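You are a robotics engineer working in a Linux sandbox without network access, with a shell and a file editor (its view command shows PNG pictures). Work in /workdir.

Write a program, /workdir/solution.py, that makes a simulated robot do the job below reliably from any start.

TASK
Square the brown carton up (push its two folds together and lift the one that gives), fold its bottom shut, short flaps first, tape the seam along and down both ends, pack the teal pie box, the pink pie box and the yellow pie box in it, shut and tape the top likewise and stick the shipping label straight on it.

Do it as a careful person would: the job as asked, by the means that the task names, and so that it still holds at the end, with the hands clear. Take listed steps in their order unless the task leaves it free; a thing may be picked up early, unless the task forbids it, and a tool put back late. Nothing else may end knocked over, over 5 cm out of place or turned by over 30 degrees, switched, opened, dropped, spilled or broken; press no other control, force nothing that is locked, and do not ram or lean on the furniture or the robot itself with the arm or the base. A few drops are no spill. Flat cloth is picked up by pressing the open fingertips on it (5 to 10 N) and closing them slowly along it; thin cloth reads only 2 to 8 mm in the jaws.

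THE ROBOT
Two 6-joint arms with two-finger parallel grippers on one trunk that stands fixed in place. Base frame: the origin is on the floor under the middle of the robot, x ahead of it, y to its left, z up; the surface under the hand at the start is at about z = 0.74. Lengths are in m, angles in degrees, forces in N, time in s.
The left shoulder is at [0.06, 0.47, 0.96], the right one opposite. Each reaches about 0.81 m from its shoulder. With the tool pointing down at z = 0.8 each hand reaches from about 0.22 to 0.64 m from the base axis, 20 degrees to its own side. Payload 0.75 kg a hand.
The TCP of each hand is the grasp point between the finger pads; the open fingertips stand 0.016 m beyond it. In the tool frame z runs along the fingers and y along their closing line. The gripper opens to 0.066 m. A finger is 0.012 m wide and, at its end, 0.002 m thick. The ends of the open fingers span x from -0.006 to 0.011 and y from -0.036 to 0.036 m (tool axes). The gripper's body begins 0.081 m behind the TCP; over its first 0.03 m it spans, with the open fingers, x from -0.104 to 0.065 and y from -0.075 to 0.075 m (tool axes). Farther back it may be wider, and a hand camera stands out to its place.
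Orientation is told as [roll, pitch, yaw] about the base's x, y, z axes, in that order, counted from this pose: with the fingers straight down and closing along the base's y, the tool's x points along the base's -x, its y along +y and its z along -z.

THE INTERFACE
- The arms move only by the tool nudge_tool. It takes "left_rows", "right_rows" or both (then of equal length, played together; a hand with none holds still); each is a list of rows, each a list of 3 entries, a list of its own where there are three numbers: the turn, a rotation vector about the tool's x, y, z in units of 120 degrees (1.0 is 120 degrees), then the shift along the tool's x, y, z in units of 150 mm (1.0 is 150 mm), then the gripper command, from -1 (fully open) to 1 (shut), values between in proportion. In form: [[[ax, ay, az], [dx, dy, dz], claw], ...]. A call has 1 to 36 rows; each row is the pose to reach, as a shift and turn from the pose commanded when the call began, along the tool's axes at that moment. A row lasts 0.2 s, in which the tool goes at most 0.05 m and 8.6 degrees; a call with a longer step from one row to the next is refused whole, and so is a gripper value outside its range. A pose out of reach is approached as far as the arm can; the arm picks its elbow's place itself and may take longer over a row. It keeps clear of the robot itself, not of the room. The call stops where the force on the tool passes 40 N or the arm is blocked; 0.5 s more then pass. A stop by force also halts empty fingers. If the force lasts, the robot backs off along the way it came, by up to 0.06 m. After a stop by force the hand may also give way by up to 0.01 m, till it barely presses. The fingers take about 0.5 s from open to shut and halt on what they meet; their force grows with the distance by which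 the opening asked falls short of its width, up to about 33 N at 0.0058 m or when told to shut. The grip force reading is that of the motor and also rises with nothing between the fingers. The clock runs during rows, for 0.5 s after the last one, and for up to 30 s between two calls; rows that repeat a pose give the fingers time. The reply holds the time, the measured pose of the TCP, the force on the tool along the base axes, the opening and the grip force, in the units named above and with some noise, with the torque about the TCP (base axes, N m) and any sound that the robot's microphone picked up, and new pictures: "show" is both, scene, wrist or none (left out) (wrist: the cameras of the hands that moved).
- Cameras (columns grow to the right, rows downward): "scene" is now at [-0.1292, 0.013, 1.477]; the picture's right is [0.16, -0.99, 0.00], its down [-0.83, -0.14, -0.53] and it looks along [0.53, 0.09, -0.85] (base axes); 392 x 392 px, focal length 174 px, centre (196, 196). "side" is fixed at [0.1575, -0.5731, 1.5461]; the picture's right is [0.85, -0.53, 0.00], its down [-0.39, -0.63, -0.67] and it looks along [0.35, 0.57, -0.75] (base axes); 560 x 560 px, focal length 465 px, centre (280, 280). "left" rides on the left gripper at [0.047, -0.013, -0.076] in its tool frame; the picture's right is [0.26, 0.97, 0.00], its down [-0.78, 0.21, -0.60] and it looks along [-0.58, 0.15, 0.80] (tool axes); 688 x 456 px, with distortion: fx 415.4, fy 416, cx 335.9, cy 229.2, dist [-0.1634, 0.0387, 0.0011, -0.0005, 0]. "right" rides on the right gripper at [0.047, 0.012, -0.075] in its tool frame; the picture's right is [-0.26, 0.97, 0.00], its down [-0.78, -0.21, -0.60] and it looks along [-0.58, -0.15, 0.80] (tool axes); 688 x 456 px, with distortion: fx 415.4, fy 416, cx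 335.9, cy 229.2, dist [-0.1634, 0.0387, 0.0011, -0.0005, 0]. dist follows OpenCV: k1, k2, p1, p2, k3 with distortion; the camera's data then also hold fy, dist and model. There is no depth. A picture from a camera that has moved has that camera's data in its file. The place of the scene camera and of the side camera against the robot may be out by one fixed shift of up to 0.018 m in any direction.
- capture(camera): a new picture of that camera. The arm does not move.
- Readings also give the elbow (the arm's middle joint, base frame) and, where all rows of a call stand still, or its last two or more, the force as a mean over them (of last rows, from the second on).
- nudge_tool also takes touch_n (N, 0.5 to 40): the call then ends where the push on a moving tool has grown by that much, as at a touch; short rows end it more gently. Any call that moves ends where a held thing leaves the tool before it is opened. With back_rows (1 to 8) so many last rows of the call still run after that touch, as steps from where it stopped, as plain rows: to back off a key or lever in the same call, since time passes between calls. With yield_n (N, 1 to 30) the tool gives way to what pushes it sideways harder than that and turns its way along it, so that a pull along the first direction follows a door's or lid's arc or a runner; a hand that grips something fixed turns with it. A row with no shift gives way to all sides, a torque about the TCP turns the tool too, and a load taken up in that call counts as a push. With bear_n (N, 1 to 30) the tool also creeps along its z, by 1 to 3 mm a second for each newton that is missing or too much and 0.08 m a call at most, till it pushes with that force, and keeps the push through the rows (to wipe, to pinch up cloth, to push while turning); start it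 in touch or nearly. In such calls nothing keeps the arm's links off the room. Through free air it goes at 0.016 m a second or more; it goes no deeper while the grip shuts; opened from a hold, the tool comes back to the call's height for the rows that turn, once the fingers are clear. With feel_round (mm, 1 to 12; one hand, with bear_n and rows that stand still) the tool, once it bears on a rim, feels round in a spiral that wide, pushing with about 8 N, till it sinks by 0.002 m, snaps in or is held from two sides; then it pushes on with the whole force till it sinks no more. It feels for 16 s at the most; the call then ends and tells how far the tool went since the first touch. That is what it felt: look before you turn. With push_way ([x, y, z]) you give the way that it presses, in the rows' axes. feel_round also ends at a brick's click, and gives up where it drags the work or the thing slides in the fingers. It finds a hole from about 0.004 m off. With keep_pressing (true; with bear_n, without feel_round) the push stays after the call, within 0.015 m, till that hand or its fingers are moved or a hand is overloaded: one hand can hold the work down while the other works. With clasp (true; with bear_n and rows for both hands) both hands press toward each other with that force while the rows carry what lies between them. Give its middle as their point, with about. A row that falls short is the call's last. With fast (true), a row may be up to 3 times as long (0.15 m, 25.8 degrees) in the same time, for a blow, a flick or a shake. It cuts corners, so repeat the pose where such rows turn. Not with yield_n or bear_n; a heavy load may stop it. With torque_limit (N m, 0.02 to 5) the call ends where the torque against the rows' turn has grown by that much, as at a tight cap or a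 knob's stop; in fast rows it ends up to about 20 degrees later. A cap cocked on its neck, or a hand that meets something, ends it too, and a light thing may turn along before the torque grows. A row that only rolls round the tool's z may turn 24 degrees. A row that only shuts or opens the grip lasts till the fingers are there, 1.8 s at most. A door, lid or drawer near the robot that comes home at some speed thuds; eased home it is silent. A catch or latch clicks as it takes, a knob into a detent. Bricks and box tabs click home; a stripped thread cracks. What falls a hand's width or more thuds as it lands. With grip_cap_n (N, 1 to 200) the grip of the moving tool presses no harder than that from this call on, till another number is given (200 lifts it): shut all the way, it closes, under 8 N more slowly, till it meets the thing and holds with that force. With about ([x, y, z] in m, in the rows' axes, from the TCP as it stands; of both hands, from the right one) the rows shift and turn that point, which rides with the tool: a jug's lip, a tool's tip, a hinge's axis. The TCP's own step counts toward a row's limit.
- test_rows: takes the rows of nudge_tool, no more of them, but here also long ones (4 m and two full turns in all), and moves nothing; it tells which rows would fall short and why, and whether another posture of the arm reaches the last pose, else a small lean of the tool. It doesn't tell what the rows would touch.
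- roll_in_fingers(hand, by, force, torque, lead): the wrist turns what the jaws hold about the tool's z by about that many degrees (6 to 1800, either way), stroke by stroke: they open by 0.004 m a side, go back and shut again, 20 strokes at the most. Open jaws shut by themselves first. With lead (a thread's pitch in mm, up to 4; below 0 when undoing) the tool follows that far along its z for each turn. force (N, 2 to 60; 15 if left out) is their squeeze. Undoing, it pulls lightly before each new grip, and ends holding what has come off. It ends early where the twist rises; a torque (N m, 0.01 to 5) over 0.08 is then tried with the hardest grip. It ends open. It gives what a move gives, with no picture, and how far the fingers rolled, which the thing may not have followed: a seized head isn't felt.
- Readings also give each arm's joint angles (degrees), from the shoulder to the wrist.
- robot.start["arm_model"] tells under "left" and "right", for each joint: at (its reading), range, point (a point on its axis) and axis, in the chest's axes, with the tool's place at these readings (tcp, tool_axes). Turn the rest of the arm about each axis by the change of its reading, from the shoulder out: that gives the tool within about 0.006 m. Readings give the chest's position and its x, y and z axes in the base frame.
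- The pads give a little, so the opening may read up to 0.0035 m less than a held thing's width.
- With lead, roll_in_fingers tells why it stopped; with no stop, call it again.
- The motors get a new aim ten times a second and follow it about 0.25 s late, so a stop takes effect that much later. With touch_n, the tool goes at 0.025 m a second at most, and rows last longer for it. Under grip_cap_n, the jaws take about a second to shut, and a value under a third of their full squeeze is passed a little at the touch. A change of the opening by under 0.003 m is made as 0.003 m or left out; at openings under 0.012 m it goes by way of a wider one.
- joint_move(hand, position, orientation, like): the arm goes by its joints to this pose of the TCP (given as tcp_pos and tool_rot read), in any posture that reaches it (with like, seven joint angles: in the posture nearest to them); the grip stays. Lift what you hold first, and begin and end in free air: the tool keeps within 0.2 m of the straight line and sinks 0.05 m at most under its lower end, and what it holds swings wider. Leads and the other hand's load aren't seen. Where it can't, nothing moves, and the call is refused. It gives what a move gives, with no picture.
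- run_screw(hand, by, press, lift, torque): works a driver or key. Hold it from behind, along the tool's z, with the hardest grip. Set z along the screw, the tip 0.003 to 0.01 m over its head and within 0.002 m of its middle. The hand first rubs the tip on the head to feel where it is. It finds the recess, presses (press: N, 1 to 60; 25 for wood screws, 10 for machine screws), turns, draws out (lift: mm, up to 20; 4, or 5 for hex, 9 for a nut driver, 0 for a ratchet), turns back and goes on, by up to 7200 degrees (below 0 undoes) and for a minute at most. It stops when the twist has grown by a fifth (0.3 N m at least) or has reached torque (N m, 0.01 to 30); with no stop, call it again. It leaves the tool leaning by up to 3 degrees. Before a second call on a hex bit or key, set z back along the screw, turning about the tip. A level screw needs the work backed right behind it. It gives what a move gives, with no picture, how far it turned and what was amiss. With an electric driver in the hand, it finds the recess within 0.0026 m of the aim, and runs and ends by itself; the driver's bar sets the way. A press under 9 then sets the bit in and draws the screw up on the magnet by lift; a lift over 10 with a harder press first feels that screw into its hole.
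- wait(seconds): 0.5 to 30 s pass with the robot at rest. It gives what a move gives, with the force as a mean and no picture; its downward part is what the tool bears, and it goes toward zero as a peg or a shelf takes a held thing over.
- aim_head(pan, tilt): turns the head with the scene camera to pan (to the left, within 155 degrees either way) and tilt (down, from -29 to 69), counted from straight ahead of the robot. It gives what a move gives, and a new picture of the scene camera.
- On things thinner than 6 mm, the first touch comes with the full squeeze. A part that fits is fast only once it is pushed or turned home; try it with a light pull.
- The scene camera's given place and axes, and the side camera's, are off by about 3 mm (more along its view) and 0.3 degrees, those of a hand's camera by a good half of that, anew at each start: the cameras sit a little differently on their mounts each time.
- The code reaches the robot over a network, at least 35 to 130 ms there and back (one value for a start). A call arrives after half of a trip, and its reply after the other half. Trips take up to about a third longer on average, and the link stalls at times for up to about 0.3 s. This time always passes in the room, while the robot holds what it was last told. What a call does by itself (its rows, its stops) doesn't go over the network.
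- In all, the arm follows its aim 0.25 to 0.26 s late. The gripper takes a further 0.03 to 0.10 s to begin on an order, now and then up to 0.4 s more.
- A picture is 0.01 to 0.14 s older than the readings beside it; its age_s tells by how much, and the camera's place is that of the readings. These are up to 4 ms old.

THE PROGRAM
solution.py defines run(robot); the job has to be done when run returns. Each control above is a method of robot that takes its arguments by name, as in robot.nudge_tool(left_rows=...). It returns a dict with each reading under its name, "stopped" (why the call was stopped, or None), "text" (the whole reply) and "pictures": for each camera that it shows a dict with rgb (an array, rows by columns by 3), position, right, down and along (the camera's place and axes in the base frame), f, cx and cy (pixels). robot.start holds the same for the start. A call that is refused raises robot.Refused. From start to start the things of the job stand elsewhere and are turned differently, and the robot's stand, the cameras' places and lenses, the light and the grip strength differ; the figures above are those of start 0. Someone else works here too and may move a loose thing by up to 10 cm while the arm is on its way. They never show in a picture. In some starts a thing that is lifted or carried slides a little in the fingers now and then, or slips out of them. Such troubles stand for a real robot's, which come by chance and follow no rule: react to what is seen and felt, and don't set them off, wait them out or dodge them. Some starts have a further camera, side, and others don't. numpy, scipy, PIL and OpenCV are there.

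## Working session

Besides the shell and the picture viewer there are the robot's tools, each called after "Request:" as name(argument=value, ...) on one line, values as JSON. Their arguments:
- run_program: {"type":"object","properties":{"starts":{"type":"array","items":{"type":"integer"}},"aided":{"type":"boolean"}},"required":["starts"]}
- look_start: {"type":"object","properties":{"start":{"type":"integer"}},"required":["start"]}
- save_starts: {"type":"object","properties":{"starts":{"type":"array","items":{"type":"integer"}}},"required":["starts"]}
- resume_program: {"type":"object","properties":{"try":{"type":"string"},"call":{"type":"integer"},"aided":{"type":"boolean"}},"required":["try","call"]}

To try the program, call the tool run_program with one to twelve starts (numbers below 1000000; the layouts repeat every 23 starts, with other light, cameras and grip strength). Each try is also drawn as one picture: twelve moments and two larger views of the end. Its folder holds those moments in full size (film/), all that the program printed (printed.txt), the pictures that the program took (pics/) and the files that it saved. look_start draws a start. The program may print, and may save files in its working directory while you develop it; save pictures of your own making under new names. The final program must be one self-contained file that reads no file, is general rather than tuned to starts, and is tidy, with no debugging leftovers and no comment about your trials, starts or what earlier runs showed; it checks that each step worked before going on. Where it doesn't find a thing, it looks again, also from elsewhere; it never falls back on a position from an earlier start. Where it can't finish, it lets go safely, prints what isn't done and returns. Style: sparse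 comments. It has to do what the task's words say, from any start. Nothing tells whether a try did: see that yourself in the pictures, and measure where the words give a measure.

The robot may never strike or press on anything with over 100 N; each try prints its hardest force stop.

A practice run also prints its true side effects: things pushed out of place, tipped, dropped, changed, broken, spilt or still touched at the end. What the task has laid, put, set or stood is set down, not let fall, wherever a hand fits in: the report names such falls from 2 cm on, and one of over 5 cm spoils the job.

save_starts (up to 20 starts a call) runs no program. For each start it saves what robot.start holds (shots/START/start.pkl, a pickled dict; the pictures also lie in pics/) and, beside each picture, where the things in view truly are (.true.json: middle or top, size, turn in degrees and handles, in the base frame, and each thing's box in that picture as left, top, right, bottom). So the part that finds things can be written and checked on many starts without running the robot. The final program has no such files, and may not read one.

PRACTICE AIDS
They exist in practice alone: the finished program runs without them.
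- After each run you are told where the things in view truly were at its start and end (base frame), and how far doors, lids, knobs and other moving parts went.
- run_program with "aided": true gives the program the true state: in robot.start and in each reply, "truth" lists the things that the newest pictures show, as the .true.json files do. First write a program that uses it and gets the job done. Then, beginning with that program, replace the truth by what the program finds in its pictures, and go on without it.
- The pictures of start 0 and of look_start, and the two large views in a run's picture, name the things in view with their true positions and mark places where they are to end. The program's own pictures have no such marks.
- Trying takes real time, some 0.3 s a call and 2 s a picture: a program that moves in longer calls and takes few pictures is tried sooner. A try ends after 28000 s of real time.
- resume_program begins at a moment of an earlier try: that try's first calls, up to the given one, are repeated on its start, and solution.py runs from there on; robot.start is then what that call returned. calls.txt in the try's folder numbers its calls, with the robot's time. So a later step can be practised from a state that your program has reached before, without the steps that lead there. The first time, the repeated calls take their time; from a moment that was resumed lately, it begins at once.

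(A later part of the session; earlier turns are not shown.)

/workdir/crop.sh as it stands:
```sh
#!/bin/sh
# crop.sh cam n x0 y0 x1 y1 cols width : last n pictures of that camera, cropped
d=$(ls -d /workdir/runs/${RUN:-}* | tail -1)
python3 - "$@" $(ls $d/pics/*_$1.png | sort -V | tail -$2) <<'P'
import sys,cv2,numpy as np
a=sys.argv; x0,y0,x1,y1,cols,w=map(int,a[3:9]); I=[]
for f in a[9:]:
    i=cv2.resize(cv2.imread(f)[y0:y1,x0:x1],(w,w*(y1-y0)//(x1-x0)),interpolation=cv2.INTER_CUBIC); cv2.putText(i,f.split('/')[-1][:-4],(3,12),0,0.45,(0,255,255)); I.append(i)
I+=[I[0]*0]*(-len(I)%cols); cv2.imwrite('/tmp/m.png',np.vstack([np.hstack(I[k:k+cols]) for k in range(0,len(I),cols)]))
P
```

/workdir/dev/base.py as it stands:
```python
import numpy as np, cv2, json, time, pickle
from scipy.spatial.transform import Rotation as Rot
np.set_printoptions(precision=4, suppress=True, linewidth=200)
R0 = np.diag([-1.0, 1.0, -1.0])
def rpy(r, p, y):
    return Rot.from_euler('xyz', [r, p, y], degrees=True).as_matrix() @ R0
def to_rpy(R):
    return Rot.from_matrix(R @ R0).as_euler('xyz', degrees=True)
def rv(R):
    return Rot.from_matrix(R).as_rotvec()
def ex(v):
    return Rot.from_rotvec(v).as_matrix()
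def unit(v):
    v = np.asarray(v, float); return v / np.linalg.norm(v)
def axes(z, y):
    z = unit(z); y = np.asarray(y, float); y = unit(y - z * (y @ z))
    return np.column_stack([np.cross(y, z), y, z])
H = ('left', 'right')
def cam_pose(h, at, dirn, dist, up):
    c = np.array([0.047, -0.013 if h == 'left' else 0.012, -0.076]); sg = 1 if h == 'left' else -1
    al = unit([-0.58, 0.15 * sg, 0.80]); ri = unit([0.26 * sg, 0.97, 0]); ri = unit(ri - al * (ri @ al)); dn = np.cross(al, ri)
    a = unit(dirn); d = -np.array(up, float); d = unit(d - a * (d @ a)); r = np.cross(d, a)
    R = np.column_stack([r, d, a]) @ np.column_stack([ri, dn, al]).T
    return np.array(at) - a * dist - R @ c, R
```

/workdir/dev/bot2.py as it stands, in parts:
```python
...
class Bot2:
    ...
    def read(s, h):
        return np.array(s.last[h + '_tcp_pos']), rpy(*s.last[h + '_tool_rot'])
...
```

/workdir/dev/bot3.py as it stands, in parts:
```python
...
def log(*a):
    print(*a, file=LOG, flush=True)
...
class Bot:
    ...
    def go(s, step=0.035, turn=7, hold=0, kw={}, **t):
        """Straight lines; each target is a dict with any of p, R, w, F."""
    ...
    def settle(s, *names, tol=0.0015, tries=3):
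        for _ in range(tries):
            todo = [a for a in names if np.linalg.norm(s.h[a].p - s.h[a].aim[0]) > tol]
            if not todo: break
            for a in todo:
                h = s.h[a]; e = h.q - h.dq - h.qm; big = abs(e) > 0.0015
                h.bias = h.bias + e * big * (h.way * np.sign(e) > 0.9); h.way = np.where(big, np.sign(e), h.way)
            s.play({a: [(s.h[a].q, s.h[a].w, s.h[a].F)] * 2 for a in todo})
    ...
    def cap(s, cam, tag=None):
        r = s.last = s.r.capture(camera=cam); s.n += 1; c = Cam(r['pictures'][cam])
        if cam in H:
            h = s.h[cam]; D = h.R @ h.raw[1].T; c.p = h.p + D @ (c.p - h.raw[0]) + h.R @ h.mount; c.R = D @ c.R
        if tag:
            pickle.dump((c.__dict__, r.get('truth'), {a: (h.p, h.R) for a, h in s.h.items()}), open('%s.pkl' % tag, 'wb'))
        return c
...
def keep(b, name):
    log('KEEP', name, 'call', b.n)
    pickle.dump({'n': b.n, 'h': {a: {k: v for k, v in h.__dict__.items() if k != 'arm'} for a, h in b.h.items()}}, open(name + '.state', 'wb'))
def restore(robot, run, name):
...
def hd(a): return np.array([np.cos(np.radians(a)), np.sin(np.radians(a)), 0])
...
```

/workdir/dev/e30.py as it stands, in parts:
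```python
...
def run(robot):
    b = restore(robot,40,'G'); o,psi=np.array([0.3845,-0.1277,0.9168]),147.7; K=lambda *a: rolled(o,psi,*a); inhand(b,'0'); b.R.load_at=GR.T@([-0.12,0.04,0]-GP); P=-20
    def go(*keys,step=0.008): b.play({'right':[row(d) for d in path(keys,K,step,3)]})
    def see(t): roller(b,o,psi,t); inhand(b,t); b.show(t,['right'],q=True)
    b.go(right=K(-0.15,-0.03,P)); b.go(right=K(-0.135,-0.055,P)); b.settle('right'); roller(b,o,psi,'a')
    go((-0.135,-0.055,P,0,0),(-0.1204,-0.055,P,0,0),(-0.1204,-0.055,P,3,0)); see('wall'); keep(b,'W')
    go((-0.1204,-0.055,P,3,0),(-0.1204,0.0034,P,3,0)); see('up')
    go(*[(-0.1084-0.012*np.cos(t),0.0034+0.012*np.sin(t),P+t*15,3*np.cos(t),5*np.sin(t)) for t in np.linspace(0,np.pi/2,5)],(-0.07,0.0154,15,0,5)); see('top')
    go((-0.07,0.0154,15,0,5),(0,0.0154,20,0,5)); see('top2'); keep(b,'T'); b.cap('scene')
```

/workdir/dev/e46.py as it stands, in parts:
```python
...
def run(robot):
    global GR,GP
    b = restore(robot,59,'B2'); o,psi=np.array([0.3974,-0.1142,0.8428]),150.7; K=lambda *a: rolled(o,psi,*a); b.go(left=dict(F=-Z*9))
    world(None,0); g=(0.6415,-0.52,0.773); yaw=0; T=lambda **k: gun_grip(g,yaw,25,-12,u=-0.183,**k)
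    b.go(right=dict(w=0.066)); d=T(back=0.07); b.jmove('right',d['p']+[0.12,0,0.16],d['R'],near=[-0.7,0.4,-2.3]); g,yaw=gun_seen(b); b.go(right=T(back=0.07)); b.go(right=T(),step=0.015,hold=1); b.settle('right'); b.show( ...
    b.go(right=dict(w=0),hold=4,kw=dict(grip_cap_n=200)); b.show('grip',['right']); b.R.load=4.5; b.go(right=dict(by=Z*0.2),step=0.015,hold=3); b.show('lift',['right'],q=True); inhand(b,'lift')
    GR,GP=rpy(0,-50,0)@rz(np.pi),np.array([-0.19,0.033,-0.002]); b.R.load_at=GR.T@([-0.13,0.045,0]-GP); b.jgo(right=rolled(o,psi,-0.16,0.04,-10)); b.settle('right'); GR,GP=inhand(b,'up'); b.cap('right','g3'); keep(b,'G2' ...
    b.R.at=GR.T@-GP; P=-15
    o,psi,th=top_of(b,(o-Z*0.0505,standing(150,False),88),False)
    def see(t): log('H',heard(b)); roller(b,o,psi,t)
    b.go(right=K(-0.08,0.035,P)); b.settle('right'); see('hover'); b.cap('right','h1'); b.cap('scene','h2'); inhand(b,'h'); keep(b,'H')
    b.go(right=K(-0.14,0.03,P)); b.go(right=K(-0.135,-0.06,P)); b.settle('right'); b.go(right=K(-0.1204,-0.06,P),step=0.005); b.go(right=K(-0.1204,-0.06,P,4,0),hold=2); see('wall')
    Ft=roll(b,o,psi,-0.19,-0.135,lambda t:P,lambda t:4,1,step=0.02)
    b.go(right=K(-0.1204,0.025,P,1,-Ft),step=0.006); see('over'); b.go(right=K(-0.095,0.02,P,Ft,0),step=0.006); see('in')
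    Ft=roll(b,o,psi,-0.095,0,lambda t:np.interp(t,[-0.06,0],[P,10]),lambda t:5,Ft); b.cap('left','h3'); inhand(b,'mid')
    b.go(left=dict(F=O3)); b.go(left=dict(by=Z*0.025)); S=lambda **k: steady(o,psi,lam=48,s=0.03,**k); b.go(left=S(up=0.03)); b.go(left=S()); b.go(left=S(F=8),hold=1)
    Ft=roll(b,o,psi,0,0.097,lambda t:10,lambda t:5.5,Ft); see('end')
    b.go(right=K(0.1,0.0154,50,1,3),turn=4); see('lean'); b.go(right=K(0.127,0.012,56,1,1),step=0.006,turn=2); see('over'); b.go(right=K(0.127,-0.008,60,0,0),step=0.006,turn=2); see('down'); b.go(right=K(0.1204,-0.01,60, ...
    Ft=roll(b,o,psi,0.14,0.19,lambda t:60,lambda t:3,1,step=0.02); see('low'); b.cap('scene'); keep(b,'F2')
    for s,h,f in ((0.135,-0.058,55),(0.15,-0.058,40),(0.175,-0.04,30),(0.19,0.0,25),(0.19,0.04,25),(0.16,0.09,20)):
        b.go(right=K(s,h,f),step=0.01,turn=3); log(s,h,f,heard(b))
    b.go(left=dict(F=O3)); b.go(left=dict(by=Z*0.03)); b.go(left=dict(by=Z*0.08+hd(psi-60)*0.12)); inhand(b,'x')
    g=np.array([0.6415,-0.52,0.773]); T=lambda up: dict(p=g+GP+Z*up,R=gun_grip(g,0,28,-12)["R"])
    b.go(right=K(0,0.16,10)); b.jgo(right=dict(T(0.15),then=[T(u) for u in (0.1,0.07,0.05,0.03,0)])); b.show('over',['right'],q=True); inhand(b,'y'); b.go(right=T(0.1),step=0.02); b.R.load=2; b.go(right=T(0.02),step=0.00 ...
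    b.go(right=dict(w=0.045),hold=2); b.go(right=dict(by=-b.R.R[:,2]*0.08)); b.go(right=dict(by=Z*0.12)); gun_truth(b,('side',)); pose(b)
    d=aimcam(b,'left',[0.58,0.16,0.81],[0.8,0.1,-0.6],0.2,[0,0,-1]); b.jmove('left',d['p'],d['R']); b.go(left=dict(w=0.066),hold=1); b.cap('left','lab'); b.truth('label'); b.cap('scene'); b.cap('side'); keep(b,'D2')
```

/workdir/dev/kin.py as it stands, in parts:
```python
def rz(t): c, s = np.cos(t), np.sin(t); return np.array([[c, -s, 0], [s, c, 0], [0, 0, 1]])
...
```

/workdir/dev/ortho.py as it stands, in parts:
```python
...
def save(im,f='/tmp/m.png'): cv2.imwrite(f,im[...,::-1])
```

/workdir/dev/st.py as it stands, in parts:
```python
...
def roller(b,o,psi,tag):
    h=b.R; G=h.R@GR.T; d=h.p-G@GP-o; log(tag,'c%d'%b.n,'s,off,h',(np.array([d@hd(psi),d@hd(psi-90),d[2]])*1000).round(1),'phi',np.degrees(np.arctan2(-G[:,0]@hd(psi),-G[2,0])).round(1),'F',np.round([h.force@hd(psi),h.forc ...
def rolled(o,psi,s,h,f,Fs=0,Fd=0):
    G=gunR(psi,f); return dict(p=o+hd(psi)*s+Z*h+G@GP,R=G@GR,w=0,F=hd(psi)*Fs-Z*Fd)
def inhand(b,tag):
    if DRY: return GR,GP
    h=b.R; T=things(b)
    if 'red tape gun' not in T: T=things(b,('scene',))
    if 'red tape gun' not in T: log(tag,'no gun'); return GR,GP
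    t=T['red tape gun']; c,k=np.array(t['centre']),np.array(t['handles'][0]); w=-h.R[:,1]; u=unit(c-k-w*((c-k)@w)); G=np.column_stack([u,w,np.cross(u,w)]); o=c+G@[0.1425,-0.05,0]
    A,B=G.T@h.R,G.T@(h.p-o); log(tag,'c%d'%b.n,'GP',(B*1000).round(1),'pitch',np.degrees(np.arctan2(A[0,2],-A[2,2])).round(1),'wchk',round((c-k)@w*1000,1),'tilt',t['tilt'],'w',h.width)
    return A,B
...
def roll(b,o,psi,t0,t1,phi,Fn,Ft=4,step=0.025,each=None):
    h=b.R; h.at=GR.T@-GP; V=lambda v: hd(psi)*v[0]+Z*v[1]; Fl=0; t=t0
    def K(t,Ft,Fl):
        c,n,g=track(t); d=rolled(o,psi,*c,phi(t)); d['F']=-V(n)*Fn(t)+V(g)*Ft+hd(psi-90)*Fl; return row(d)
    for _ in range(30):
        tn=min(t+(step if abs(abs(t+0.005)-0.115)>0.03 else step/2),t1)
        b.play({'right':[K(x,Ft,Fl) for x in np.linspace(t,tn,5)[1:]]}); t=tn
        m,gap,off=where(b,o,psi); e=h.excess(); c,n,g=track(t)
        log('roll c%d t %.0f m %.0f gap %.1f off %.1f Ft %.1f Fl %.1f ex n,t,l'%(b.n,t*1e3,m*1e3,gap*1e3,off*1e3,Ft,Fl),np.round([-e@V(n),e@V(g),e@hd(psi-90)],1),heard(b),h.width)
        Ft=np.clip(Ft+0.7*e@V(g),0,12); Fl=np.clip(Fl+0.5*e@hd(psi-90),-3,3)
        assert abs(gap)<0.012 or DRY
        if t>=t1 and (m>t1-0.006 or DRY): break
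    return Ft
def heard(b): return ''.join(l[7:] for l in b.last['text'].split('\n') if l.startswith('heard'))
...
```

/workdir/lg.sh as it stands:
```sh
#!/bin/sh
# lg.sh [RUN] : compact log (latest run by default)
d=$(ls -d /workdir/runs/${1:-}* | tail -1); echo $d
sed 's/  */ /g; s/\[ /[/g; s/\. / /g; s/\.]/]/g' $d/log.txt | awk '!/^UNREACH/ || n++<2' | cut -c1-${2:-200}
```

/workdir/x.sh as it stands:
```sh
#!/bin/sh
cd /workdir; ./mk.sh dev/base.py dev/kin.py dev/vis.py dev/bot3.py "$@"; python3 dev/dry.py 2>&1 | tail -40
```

```bash
cd /workdir
cat > dev/e47.py <<'E'
GR,GP=rpy(0,-52.6,0)@rz(np.pi),np.array([-0.1909,0.0336,-0.0065])
def run(robot):
    b = restore(robot,60,'H'); o,psi=np.array([0.3974,-0.1143,0.8428]),150.7; P=-15
    def K(s,h,f,Fs=0,Fd=0,off=0): d=rolled(o,psi,s,h,f,Fs,Fd); d['p']=d['p']+hd(psi-90)*off; return d
    def see(t):
        h=b.R; d=h.p-h.R@GR.T@GP-o; log(t,(np.array([d@hd(psi),d@hd(psi-90),d[2]])*1000).round().astype(int),heard(b))
    for off in (0.036,0.028,0.021,0.015,0.009,0):
        b.go(right=K(-0.035,0.024,P,off=off)); b.settle('right'); b.go(right=K(-0.035,0.0154,P,0,4,off=off),step=0.005,hold=1); see('press'); hh=heard(b)
        b.go(right=K(-0.035,0.026,P,off=off))
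        if hh: break
    b.cap('side'); b.go(right=K(-0.06,0.13,P),step=0.02); see('away'); b.cap('side')
    b.go(right=K(-0.14,0.03,P)); b.go(right=K(-0.132,-0.083,P)); b.settle('right'); see('pre'); b.go(right=K(-0.1204,-0.083,P),step=0.005); see('touch')
    for F in (1,2,3): b.go(right=K(-0.1204,-0.083,P,F,0),hold=1); see('wall%d'%F)
    inhand(b,'w')
    for h in np.arange(-0.079,0.006,0.004): b.go(right=K(-0.1204,h,P,3,0)); see('%.0f'%(h*1e3))
    inhand(b,'w'); b.go(right=K(-0.15,0.02,P)); see('off'); b.go(right=K(-0.15,0.12,P),step=0.02); see('away'); b.cap('side')
E
./x.sh dev/st.py dev/e47.py | cut -c1-150
```

```text
run c564 inhand(b,'w'); b.go(right=K(-0 | rstraight -0
```

Request:
resume_program(try="060_start22", call=514, aided=true)

```text
start 22: the program crashed; ended at 655 s after 54 calls; force stops 0; side effects: order carton back top is still touched; order carton front top is still touched; order gun is still touched; picture: runs/061_start22/film.png
truly, at the start (base frame, m): brown carton middle [0.465, -0.065, 0.742], turned -90.0 degrees; pie box middle [0.43, 0.125, 0.762], turned 0.0 degrees; brown carton inside top [0.42, -0.065, 0.818], turned -90.0 degrees; pie box middle [0.43, 0.205, 0.762], turned 0.0 degrees; pie box middle [0.43, 0.285, 0.762], turned 0.0 degrees; shipping label middle [0.62, 0.16, 0.815], turned -90.0 degrees; order tray middle [0.43, 0.205, 0.745], turned -90.0 degrees; brown carton left bottom flap middle [0.38, -0.035, 0.748], turned to 0.0 degrees (shut 90.0, open 0.0); brown carton front bottom flap middle [0.376, -0.065, 0.742], turned to 0.0 degrees (shut 90.0, open 0.0); brown carton back bottom flap middle [0.376, -0.215, 0.751], turned to 0.0 degrees (shut 90.0, open 0.0); brown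 carton left wall middle [0.465, -0.035, 0.748], turned to 2.0 degrees (shut 90.0, open 0.0); brown carton right bottom flap middle [0.38, -0.245, 0.744], turned to -0.0 degrees (shut 90.0, open 0.0); brown carton back wall middle [0.465, -0.215, 0.751], turned to 178.0 degrees (shut 90.0, open 0.0); brown carton right wall middle [0.465, -0.245, 0.744], turned to 2.0 degrees (shut 90.0, open 0.0); label feeder middle [0.646, 0.16, 0.777], turned -90.0 degrees; brown carton left top flap middle [0.55, -0.035, 0.748], turned to 0.0 degrees (shut 90.0, open 0.0)
truly, at the end (base frame, m): brown carton middle [0.363, -0.183, 0.792], turned 151.0 degrees; pie box middle [0.449, -0.149, 0.765], turned -118.0 degrees; pie box middle [0.395, -0.118, 0.761], turned -120.0 degrees; shipping label middle [0.62, 0.16, 0.815], turned -90.0 degrees; brown carton right top flap middle [0.338, -0.08, 0.839], turned to 90.0 degrees (shut 90.0, open 0.0); brown carton back top flap middle [0.413, -0.079, 0.843], turned to 90.3 degrees (shut 90.0, open 0.0); brown carton front top flap middle [0.381, -0.15, 0.843], turned to 90.3 degrees (shut 90.0, open 0.0); red tape gun middle [0.605, -0.234, 0.99], turned 150.0 degrees; brown carton right wall middle [0.304, -0.062, 0.792], turned to 87.4 degrees (shut 90.0, open 0.0); brown carton left top flap middle [0.457, -0.149, 0.839], turned to 90.0 degrees (shut 90.0, open 0.0); brown carton left wall middle [0.491, -0.166, 0.792], turned to 87.4 degrees (shut 90.0, open 0.0); order tray middle [0.43, 0.205, 0.745], turned -90.0 degrees; leaflet middle [0.844, -0.19, 0.873], turned -90.0 degrees; label feeder middle [0.646, 0.16, 0.777], turned -90.0 degrees; tool tray middle [0.5, -0.471, 0.745], turned -90.0 degrees
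truly, parts that move: brown carton left bottom flap turns from 90 (shut) to 0 (open) degrees: 0 at the start, 0 to 0 on the way, 0 at the end; brown carton front bottom flap turns from 90 (shut) to 0 (open) degrees: 0 at the start, 0 to 0 on the way, 0 at the end; brown carton back bottom flap turns from 90 (shut) to 0 (open) degrees: 0 at the start, 0 to 0 on the way, 0 at the end; brown carton left wall turns from 90 (shut) to 0 (open) degrees: 2 at the start, 2 to 87.4 on the way, 87.4 at the end; brown carton right bottom flap turns from 90 (shut) to 0 (open) degrees: -0 at the start, -0 to -0 on the way, -0 at the end; brown carton back wall turns from 90 (shut) to 0 (open) degrees: 178 at the start, 92.6 to 178 on the way, 92.6 at the end; brown carton right wall turns from 90 (shut) to 0 (open) degrees: 2 at the start, 2 to 87.4 on the way, 87.4 at the end; brown carton left top flap turns from 90 (shut) to 0 (open) degrees: 0 at the start, 0 to 90 on the way, 90 at the end
Traceback (most recent call last):
  File "solution.py", line 515, in run
    inhand(b,'w'); b.go(right=K(-0.15,0.02,P)); see('off'); b.go(right=K(-0.15,0.12,P),step=0.02); see('away'); b.cap('side')
                                                            ~~~~^^^^^^^^^^^^^^^^^^^^^^^^^^^^^^^^^
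  File "solution.py", line 191, in go
    return s.play({a: [(cp + (p - cp) * k, cR @ ex(w * k), c, f0 + (f1 - f0) * k) for k in ks] for a, (cp, cR, p, w, c, f0, f1) in T.items()}, **kw)
           ~~~~~~^^^^^^^^^^^^^^^^^^^^^^^^^^^^^^^^^^^^^^^^^^^^^^^^^^^^^^^^^^^^^^^^^^^^^^^^^^^^^^^^^^^^^^^^^^^^^^^^^^^^^^^^^^^^^^^^^^^^^^^^^^^^^^^^^^^
  File "solution.py", line 152, in play
    if m < -0.3 and not DRY: raise RuntimeError(('UNREACH', name, it[0], m))
                             ^^^^^^^^^^^^^^^^^^^^^^^^^^^^^^^^^^^^^^^^^^^^^^^
RuntimeError: ('UNREACH', 'right', array([ 0.6028, -0.2221,  1.1185]), np.float64(-0.3987264901344978))
```

```bash
cd /workdir; ./lg.sh 061 200 | cut -c1-90 | grep -v TEXT | paste -sd'|' | fold -w 200; ./crop.sh side 5 150 230 400 480 5 300
```

```text
/workdir/runs/061_start22|press [-39 34 13] |press [-41 24 13] |press [-37 19 13] |press [-37 13 12] rip|away [-61 1 134] snap|pre [-131 1 -84] |touch [-123 4 -79] |wall1 [-123 5 -79] |wall2 [-119 6 -
79] |wall3 [-114 7 -78] rip|w c544 GP [-193.6 31.6 -6.1] pitch 52.7 wchk 21.5 tilt 91 w 0.022|-79 [-114 1 -76] rip|-75 [-114 -1 -73] |-71 [-114 0 -68] |-67 [-114 -1 -65] |-63 [-114 -1 -59] |-59 [-114 
0 -57] |-55 [-114 0 -53] rip|-51 [-114 0 -48] |-47 [-114 0 -44] |-43 [-114 0 -40] snap, rip|-39 [-114 0 -37] |-35 [-114 0 -33] |-31 [-114 0 -29] rip|-27 [-113 0 -24] |-23 [-114 0 -21] |-19 [-114 0 -16
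] |-15 [-113 0 -12] |-11 [-114 0 -8] rip|-7 [-113 1 -2] |-3 [-113 1 2] |1 [-113 2 7] |5 [-108 3 14] rip|w c567 GP [-194 32 -6] pitch 52.4 wchk 21.9 tilt 90 w 0.022|off [-155 -1 26] |UNREACH right [0.6
03 -0.222 1.098] [19 -36 50] -0.07 [13 50 11 36 98 -30]
```

View /tmp/m.png

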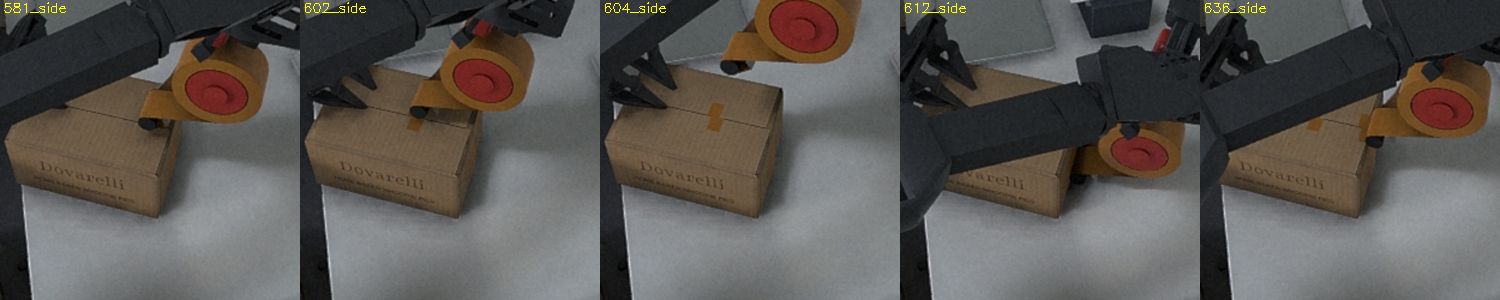

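```bash
cd /workdir
sed -i 's/assert abs(gap)<0.012 or DRY/assert -0.022<gap<0.012 or DRY/' dev/st.py
python3 - <<'E'
e=open('/workdir/dev/e46.py').read(); e=e[e.index("    b.go(right=K(-0.14,0.03,P))"):]
e=e.replace("-0.06,P","-0.055,P").replace("roll(b,o,psi,-0.19,-0.135,lambda t:P,lambda t:4,1,step=0.02)","roll(b,o,psi,-0.185,-0.095,lambda t:P,lambda t:4,0,step=0.02)").replace("    b.go(right=K(-0.1204,0.025,P,1,-Ft),step=0.006); see('over'); b.go(right=K(-0.095,0.02,P,Ft,0),step=0.006); see('in')\n","").replace("b.cap('left','h3'); ","").replace("K(0,0.16,10)","K(0.05,0.13,10)")
open('/workdir/dev/e48.py','w').write('''GR,GP=rpy(0,-52.6,0)@rz(np.pi),np.array([-0.1925,0.0336,-0.0065])
def run(robot):
    b = restore(robot,60,'H'); o,psi=np.array([0.3974,-0.1143,0.8428]),150.7; P=-15; K=lambda *a: rolled(o,psi,*a)
    def see(t): log('H',heard(b)); roller(b,o,psi,t)
'''+e)
E
./x.sh dev/st.py dev/e48.py | cut -c1-150 | grep -v "rgun"
```

```text
(no output)
```

Request:
resume_program(try="060_start22", call=514, aided=true)

```text
start 22: the program crashed; ended at 622 s after 11 calls; force stops 0; side effects: order carton back top is still touched; order carton front top is still touched; order gun is still touched; picture: runs/062_start22/film.png
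truly, at the start (base frame, m): brown carton middle [0.465, -0.065, 0.742], turned -90.0 degrees; pie box middle [0.43, 0.125, 0.762], turned 0.0 degrees; brown carton inside top [0.42, -0.065, 0.818], turned -90.0 degrees; pie box middle [0.43, 0.205, 0.762], turned 0.0 degrees; pie box middle [0.43, 0.285, 0.762], turned 0.0 degrees; shipping label middle [0.62, 0.16, 0.815], turned -90.0 degrees; order tray middle [0.43, 0.205, 0.745], turned -90.0 degrees; brown carton left bottom flap middle [0.38, -0.035, 0.748], turned to 0.0 degrees (shut 90.0, open 0.0); brown carton front bottom flap middle [0.376, -0.065, 0.742], turned to 0.0 degrees (shut 90.0, open 0.0); brown carton back bottom flap middle [0.376, -0.215, 0.751], turned to 0.0 degrees (shut 90.0, open 0.0); brown carton left wall middle [0.465, -0.035, 0.748], turned to 2.0 degrees (shut 90.0, open 0.0); brown carton right bottom flap middle [0.38, -0.245, 0.744], turned to -0.0 degrees (shut 90.0, open 0.0); brown carton back wall middle [0.465, -0.215, 0.751], turned to 178.0 degrees (shut 90.0, open 0.0); brown carton right wall middle [0.465, -0.245, 0.744], turned to 2.0 degrees (shut 90.0, open 0.0); label feeder middle [0.646, 0.16, 0.777], turned -90.0 degrees; brown carton left top flap middle [0.55, -0.035, 0.748], turned to 0.0 degrees (shut 90.0, open 0.0)
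truly, at the end (base frame, m): brown carton middle [0.363, -0.183, 0.792], turned 151.0 degrees; pie box middle [0.449, -0.149, 0.765], turned -118.0 degrees; pie box middle [0.395, -0.118, 0.761], turned -120.0 degrees; shipping label middle [0.62, 0.16, 0.815], turned -90.0 degrees; brown carton right top flap middle [0.338, -0.08, 0.839], turned to 90.0 degrees (shut 90.0, open 0.0); brown carton back top flap middle [0.413, -0.079, 0.843], turned to 90.3 degrees (shut 90.0, open 0.0); red tape gun middle [0.548, -0.178, 0.996], turned 153.0 degrees; brown carton front top flap middle [0.381, -0.15, 0.843], turned to 90.3 degrees (shut 90.0, open 0.0); brown carton right wall middle [0.304, -0.062, 0.792], turned to 87.4 degrees (shut 90.0, open 0.0); brown carton left top flap middle [0.457, -0.149, 0.839], turned to 90.0 degrees (shut 90.0, open 0.0); brown carton left wall middle [0.491, -0.166, 0.792], turned to 87.4 degrees (shut 90.0, open 0.0); order tray middle [0.43, 0.205, 0.745], turned -90.0 degrees; leaflet middle [0.844, -0.19, 0.873], turned -90.0 degrees; label feeder middle [0.646, 0.16, 0.777], turned -90.0 degrees; tool tray middle [0.5, -0.471, 0.745], turned -90.0 degrees
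truly, parts that move: brown carton left bottom flap turns from 90 (shut) to 0 (open) degrees: 0 at the start, 0 to 0 on the way, 0 at the end; brown carton front bottom flap turns from 90 (shut) to 0 (open) degrees: 0 at the start, 0 to 0 on the way, 0 at the end; brown carton back bottom flap turns from 90 (shut) to 0 (open) degrees: 0 at the start, 0 to 0 on the way, 0 at the end; brown carton left wall turns from 90 (shut) to 0 (open) degrees: 2 at the start, 2 to 87.4 on the way, 87.4 at the end; brown carton right bottom flap turns from 90 (shut) to 0 (open) degrees: -0 at the start, -0 to -0 on the way, -0 at the end; brown carton back wall turns from 90 (shut) to 0 (open) degrees: 178 at the start, 178 to 178 on the way, 178 at the end; brown carton right wall turns from 90 (shut) to 0 (open) degrees: 2 at the start, 2 to 87.4 on the way, 87.4 at the end; brown carton left top flap turns from 90 (shut) to 0 (open) degrees: 0 at the start, 0 to 90 on the way, 90 at the end
Traceback (most recent call last):
  File "solution.py", line 505, in run
    Ft=roll(b,o,psi,-0.185,-0.095,lambda t:P,lambda t:4,0,step=0.02)
  File "solution.py", line 451, in roll
    assert -0.022<gap<0.012 or DRY
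           ^^^^^^^^^^^^^^^^^^^^^^^
AssertionError
```

```bash
cd /workdir; ./lg.sh 062 200 | sed 's/ bbf=90//; s/ fbf=90//; s/ lbf=90//; s/ rbf=90//; s/ res 0.00[0-9]*//; s/ex n,t,l//' | cut -c1-110 | grep -v "^H $\|TEXT" | head -70; ./crop.sh side 1 100 200 400 500 1 500
```

```text
/workdir/runs/062_start22
H rip, snap, rip
wall c521 s,off,h [-109.4 7.8 -48.7] phi -14.9 F [-11 5 -5] L [-2 6 20]
roll c522 t -165 m -162 gap -11.6 off -1.9 Ft 0.0 Fl 0.0  [-1.9 2.4 1.2] snap, rip 0.0223
roll c523 t -145 m -134 gap -12.0 off 3.7 Ft 1.7 Fl 0.6  [-1.5 2.7 -0.3] rip 0.0223
roll c524 t -135 m -76 gap 3.7 off 15.4 Ft 3.6 Fl 0.4  [-5.5 0.9 -0.2] rip 0.022
roll c525 t -125 m -71 gap 15.9 off 15.9 Ft 4.3 Fl 0.3  [-6.1 -0.8 0.2] 0.022
```

View /tmp/m.png

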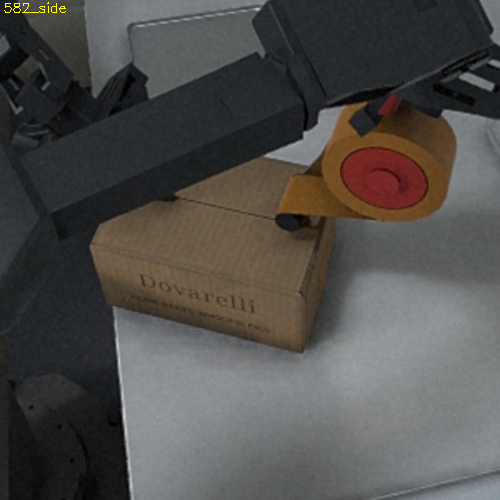

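```bash
cd /workdir
python3 - <<'E'
e=open('/workdir/dev/e48.py').read(); a=e.index("    b.go(right=K(-0.14,0.03,P))"); c=e.index("    Ft=roll(b,o,psi,-0.095,0,")
e=e[:a]+'''    b.go(right=K(-0.14,0.03,P)); b.go(right=K(-0.132,-0.055,P)); b.settle('right'); b.go(right=K(-0.1204,-0.055,P),step=0.005); b.go(right=K(-0.1204,-0.055,P,3.5,0),hold=1); see('wall')
    b.go(right=K(-0.1204,-0.006,P,3.5,0),step=0.005); see('up'); b.go(right=K(-0.122,-0.006,P),hold=1); see('ease'); b.go(right=K(-0.122,0.024,P),step=0.008); see('over'); b.go(right=K(-0.099,0.022,P),step=0.008); b.settle('right'); see('in')
    b.go(right=K(-0.099,0.0154,P,0,5),step=0.004); see('press'); Ft=0.5
'''+e[c:].replace("-0.095,0,","-0.099,0,")
a=e.index("    b.go(right=K(0.1,0.0154,50,1,3)"); c=e.index("    for s,h,f in")
e=e[:a]+'''    b.go(right=K(0.1,0.02,10)); see('ease'); b.go(right=K(0.132,0.018,58),step=0.008,turn=5); see('over'); b.go(right=K(0.13,-0.008,60),step=0.008); b.settle('right'); see('down'); b.go(right=K(0.1204,-0.008,60),step=0.005); b.go(right=K(0.1204,-0.008,60,-3.5,0),hold=1); see('wall')
    b.go(right=K(0.1204,-0.052,60,-3.5,0.5),step=0.005,hold=1); see('low'); b.go(right=K(0.122,-0.052,60)); b.cap('scene'); keep(b,'F2')
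'''+e[c:]
open('/workdir/dev/e48.py','w').write(e)
E
./x.sh dev/st.py dev/e48.py | cut -c1-150 | grep -v "rgun"
```

```text
(no output)
```

Request:
resume_program(try="060_start22", call=514, aided=true)

```text
start 22: the program ran to its end; ended at 698 s after 65 calls; force stops 0; side effects: none; picture: runs/063_start22/film.png
truly, at the start (base frame, m): brown carton middle [0.465, -0.065, 0.742], turned -90.0 degrees; pie box middle [0.43, 0.125, 0.762], turned 0.0 degrees; brown carton inside top [0.42, -0.065, 0.818], turned -90.0 degrees; pie box middle [0.43, 0.205, 0.762], turned 0.0 degrees; pie box middle [0.43, 0.285, 0.762], turned 0.0 degrees; shipping label middle [0.62, 0.16, 0.815], turned -90.0 degrees; order tray middle [0.43, 0.205, 0.745], turned -90.0 degrees; brown carton left bottom flap middle [0.38, -0.035, 0.748], turned to 0.0 degrees (shut 90.0, open 0.0); brown carton front bottom flap middle [0.376, -0.065, 0.742], turned to 0.0 degrees (shut 90.0, open 0.0); brown carton back bottom flap middle [0.376, -0.215, 0.751], turned to 0.0 degrees (shut 90.0, open 0.0); brown carton left wall middle [0.465, -0.035, 0.748], turned to 2.0 degrees (shut 90.0, open 0.0); brown carton right bottom flap middle [0.38, -0.245, 0.744], turned to -0.0 degrees (shut 90.0, open 0.0); brown carton back wall middle [0.465, -0.215, 0.751], turned to 178.0 degrees (shut 90.0, open 0.0); brown carton right wall middle [0.465, -0.245, 0.744], turned to 2.0 degrees (shut 90.0, open 0.0); label feeder middle [0.646, 0.16, 0.777], turned -90.0 degrees; brown carton left top flap middle [0.55, -0.035, 0.748], turned to 0.0 degrees (shut 90.0, open 0.0)
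truly, at the end (base frame, m): brown carton middle [0.363, -0.183, 0.792], turned 151.0 degrees; shipping label middle [0.62, 0.16, 0.815], turned -90.0 degrees; order tray middle [0.43, 0.205, 0.745], turned -90.0 degrees; label feeder middle [0.646, 0.16, 0.777], turned -90.0 degrees; brown carton back wall middle [0.432, -0.046, 0.792], turned to 92.6 degrees (shut 90.0, open 0.0); red tape gun middle [0.5, -0.481, 0.773], turned -2.0 degrees; tool tray middle [0.5, -0.471, 0.745], turned -90.0 degrees; brown carton back top flap middle [0.413, -0.079, 0.843], turned to 90.3 degrees (shut 90.0, open 0.0); brown carton right top flap middle [0.338, -0.08, 0.839], turned to 90.0 degrees (shut 90.0, open 0.0); brown carton right wall middle [0.304, -0.062, 0.792], turned to 87.4 degrees (shut 90.0, open 0.0); brown carton left top flap middle [0.457, -0.149, 0.839], turned to 90.0 degrees (shut 90.0, open 0.0); brown carton front top flap middle [0.381, -0.15, 0.843], turned to 90.2 degrees (shut 90.0, open 0.0); brown carton left wall middle [0.491, -0.166, 0.792], turned to 87.4 degrees (shut 90.0, open 0.0)
truly, parts that move: brown carton left bottom flap turns from 90 (shut) to 0 (open) degrees: 0 at the start, 0 to 0 on the way, 0 at the end; brown carton front bottom flap turns from 90 (shut) to 0 (open) degrees: 0 at the start, 0 to 0 on the way, 0 at the end; brown carton back bottom flap turns from 90 (shut) to 0 (open) degrees: 0 at the start, 0 to 0 on the way, 0 at the end; brown carton left wall turns from 90 (shut) to 0 (open) degrees: 2 at the start, 2 to 87.4 on the way, 87.4 at the end; brown carton right bottom flap turns from 90 (shut) to 0 (open) degrees: -0 at the start, -0 to -0 on the way, -0 at the end; brown carton back wall turns from 90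 (shut) to 0 (open) degrees: 178 at the start, 92.6 to 178 on the way, 92.6 at the end; brown carton right wall turns from 90 (shut) to 0 (open) degrees: 2 at the start, 2 to 87.4 on the way, 87.4 at the end; brown carton left top flap turns from 90 (shut) to 0 (open) degrees: 0 at the start, 0 to 90 on the way, 90 at the end
```

```bash
cd /workdir; ./lg.sh 063 200 | sed 's/ bbf=90//; s/ fbf=90//; s/ lbf=90//; s/ rbf=90//; s/ res 0.00[0-9]*//; s/ex n,t,l//; s/s,off,h//' | cut -c1-100 | grep -v "^H $\|TEXT" | head -70; ./crop.sh side 1 100 200 400 500 1 500
```

```text
/workdir/runs/063_start22
H rip
wall c520  [-112.2 7.3 -48.4] phi -14.9 F [-8 3 -6] L [-2 6 20]
H snap, rip, rip
up c521  [-111.9 0.5 -2.5] phi -14.4 F [-7 3 -10] L [-1 5 20]
ease c522  [-122.8 1.5 -0.2] phi -14.9 F [8 -7 -6] L [-1 5 20]
over c523  [-122.1 1.8 26.3] phi -14.9 F [9 -9 -8] L [-1 5 19]
in c526  [-99.6 0.3 22.9] phi -14.9 F [2 -2 -3] L [-2 6 20]
H rip
press c527  [-104.8 0.7 14.1] phi -14.9 F [-4 3 6] L [0 5 19]
roll c528 t -87 m -88 gap -1.2 off 0.3 Ft 0.5 Fl 0.0  [0 0.1 -0.1] rip 0.0217
roll c529 t -62 m -59 gap -1.4 off 1.1 Ft 0.6 Fl -0.0  [-0.1 -0.4 -0 ] rip 0.0217
roll c530 t -37 m -35 gap -1.0 off 0.6 Ft 0.3 Fl -0.1  [0.1 -0.2 -0.1] rip 0.0217
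roll c531 t -12 m -11 gap -0.6 off 0.7 Ft 0.2 Fl -0.1  [-1.1 0 -0.7] rip 0.0217
roll c532 t 0 m -3 gap -0.2 off -2.2 Ft 0.2 Fl -0.5  [0.3 0.2 0.6] rip 0.0217
mid c533 GP [-195.6 33.8 -6.5] pitch 52.4 wchk 15.0 tilt 89 w 0.0217
roll c539 t 25 m 24 gap -0.0 off 1.1 Ft 0.3 Fl 0.0  [0.1 0.2 0.1] rip 0.0217
roll c540 t 50 m 49 gap -0.3 off 0.5 Ft 0.5 Fl 0.1  [-0.2 0.4 -0.4] rip 0.0217
roll c541 t 75 m 77 gap -0.4 off 0.7 Ft 0.7 Fl -0.1  [-0.6 0 -0.8] rip 0.0217
roll c542 t 97 m 98 gap -0.3 off -1.2 Ft 0.7 Fl -0.5  [-0.2 -0.1 -0 ] rip 0.0217
H rip
end c542  [98.2 -1.2 15.1] phi 9.9 F [-1 5 2] L [-1 0 17]
ease c543  [98.2 4.4 26.3] phi 10.2 F [-1 3 -8] L [-1 -0 18]
over c544  [129.9 5 29.6] phi 59.1 F [-6 -8 -4] L [-0 1 18]
down c546  [129.3 0.3 -8.7] phi 60.2 F [0 0 -2] L [-0 -1 17]
H rip
wall c548  [117.1 8.9 -0.9] phi 60.1 F [12 8 -8] L [-1 0 17]
H rip, snap, rip
low c549  [115.9 7.5 -48.1] phi 60.0 F [5 -1 -1] L [-0 1 17]
KEEP F2 call 551
0.135 -0.058 55 
0.15 -0.058 40 
0.175 -0.04 30 
0.19 0.0 25 snap
0.19 0.04 25 
0.16 0.09 20 
x c561 GP [-197.6 33.4 -5.8] pitch 52.5 wchk 11.6 tilt 91 w 0.022
over c563 r p [0.454 -0.486 0.921] dp [5 0.8 4.1] dq [-0 -0.1 -0.4 -0.4 -0.8 0.2] F [9 1 -6] w 0.022
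y c564 GP [-196.1 35.6 -4.5] pitch 52.5 wchk 11.9 tilt 26 w 0.022
down c567 r p [0.451 -0.491 0.775] dp [2.1 -5 5.1] dq [-0.6 -0.7 0.1 -0.2 0.4 1.6] F [-9 -1 16] w 0.
z c568 GP [-190.8 32.2 -3 ] pitch 27.8 wchk 20.4 tilt 6 w 0.0226
gun [0.5, -0.481, 0.773] -2.0 0 [[0.406, -0.495, 0.773]]
 pose [0.3974 -0.1143 0.7923] a [0.87 -0.49 0 ] c [-0 -0 1] th 87.0 btf=90 ftf=90 ltf=90 rtf=90
 T shipping label [0.62, 0.16, 0.815] yaw -90.0 tilt 0
 T label feeder [0.646, 0.16, 0.777] yaw -90.0 tilt 0
KEEP D2 call 579
```

View /tmp/m.png

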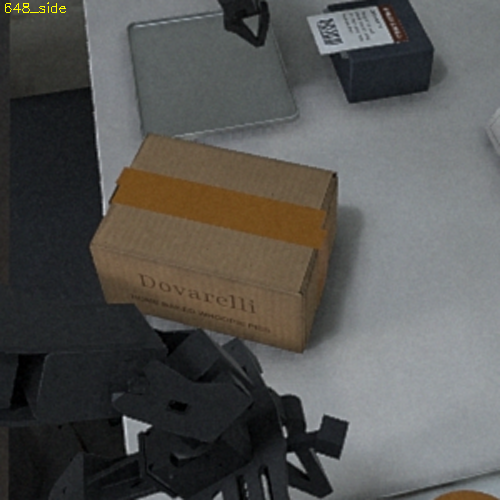

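```bash
cd /workdir; python3 - <<'E'
from PIL import Image
import glob
a=Image.open(sorted(glob.glob('/workdir/runs/063_start22/pics/*side.png'))[-1]).crop((350,230,560,440)).resize((630,630),Image.LANCZOS)
b=Image.open(sorted(glob.glob('/workdir/runs/063_start22/pics/*left.png'))[-1]).rotate(180).crop((200,80,500,330)).resize((756,630),Image.LANCZOS)
m=Image.new('RGB',(1386,630)); m.paste(a,(0,0)); m.paste(b,(630,0)); m.save('/tmp/m.png')
E
```

```text
(no output)
```

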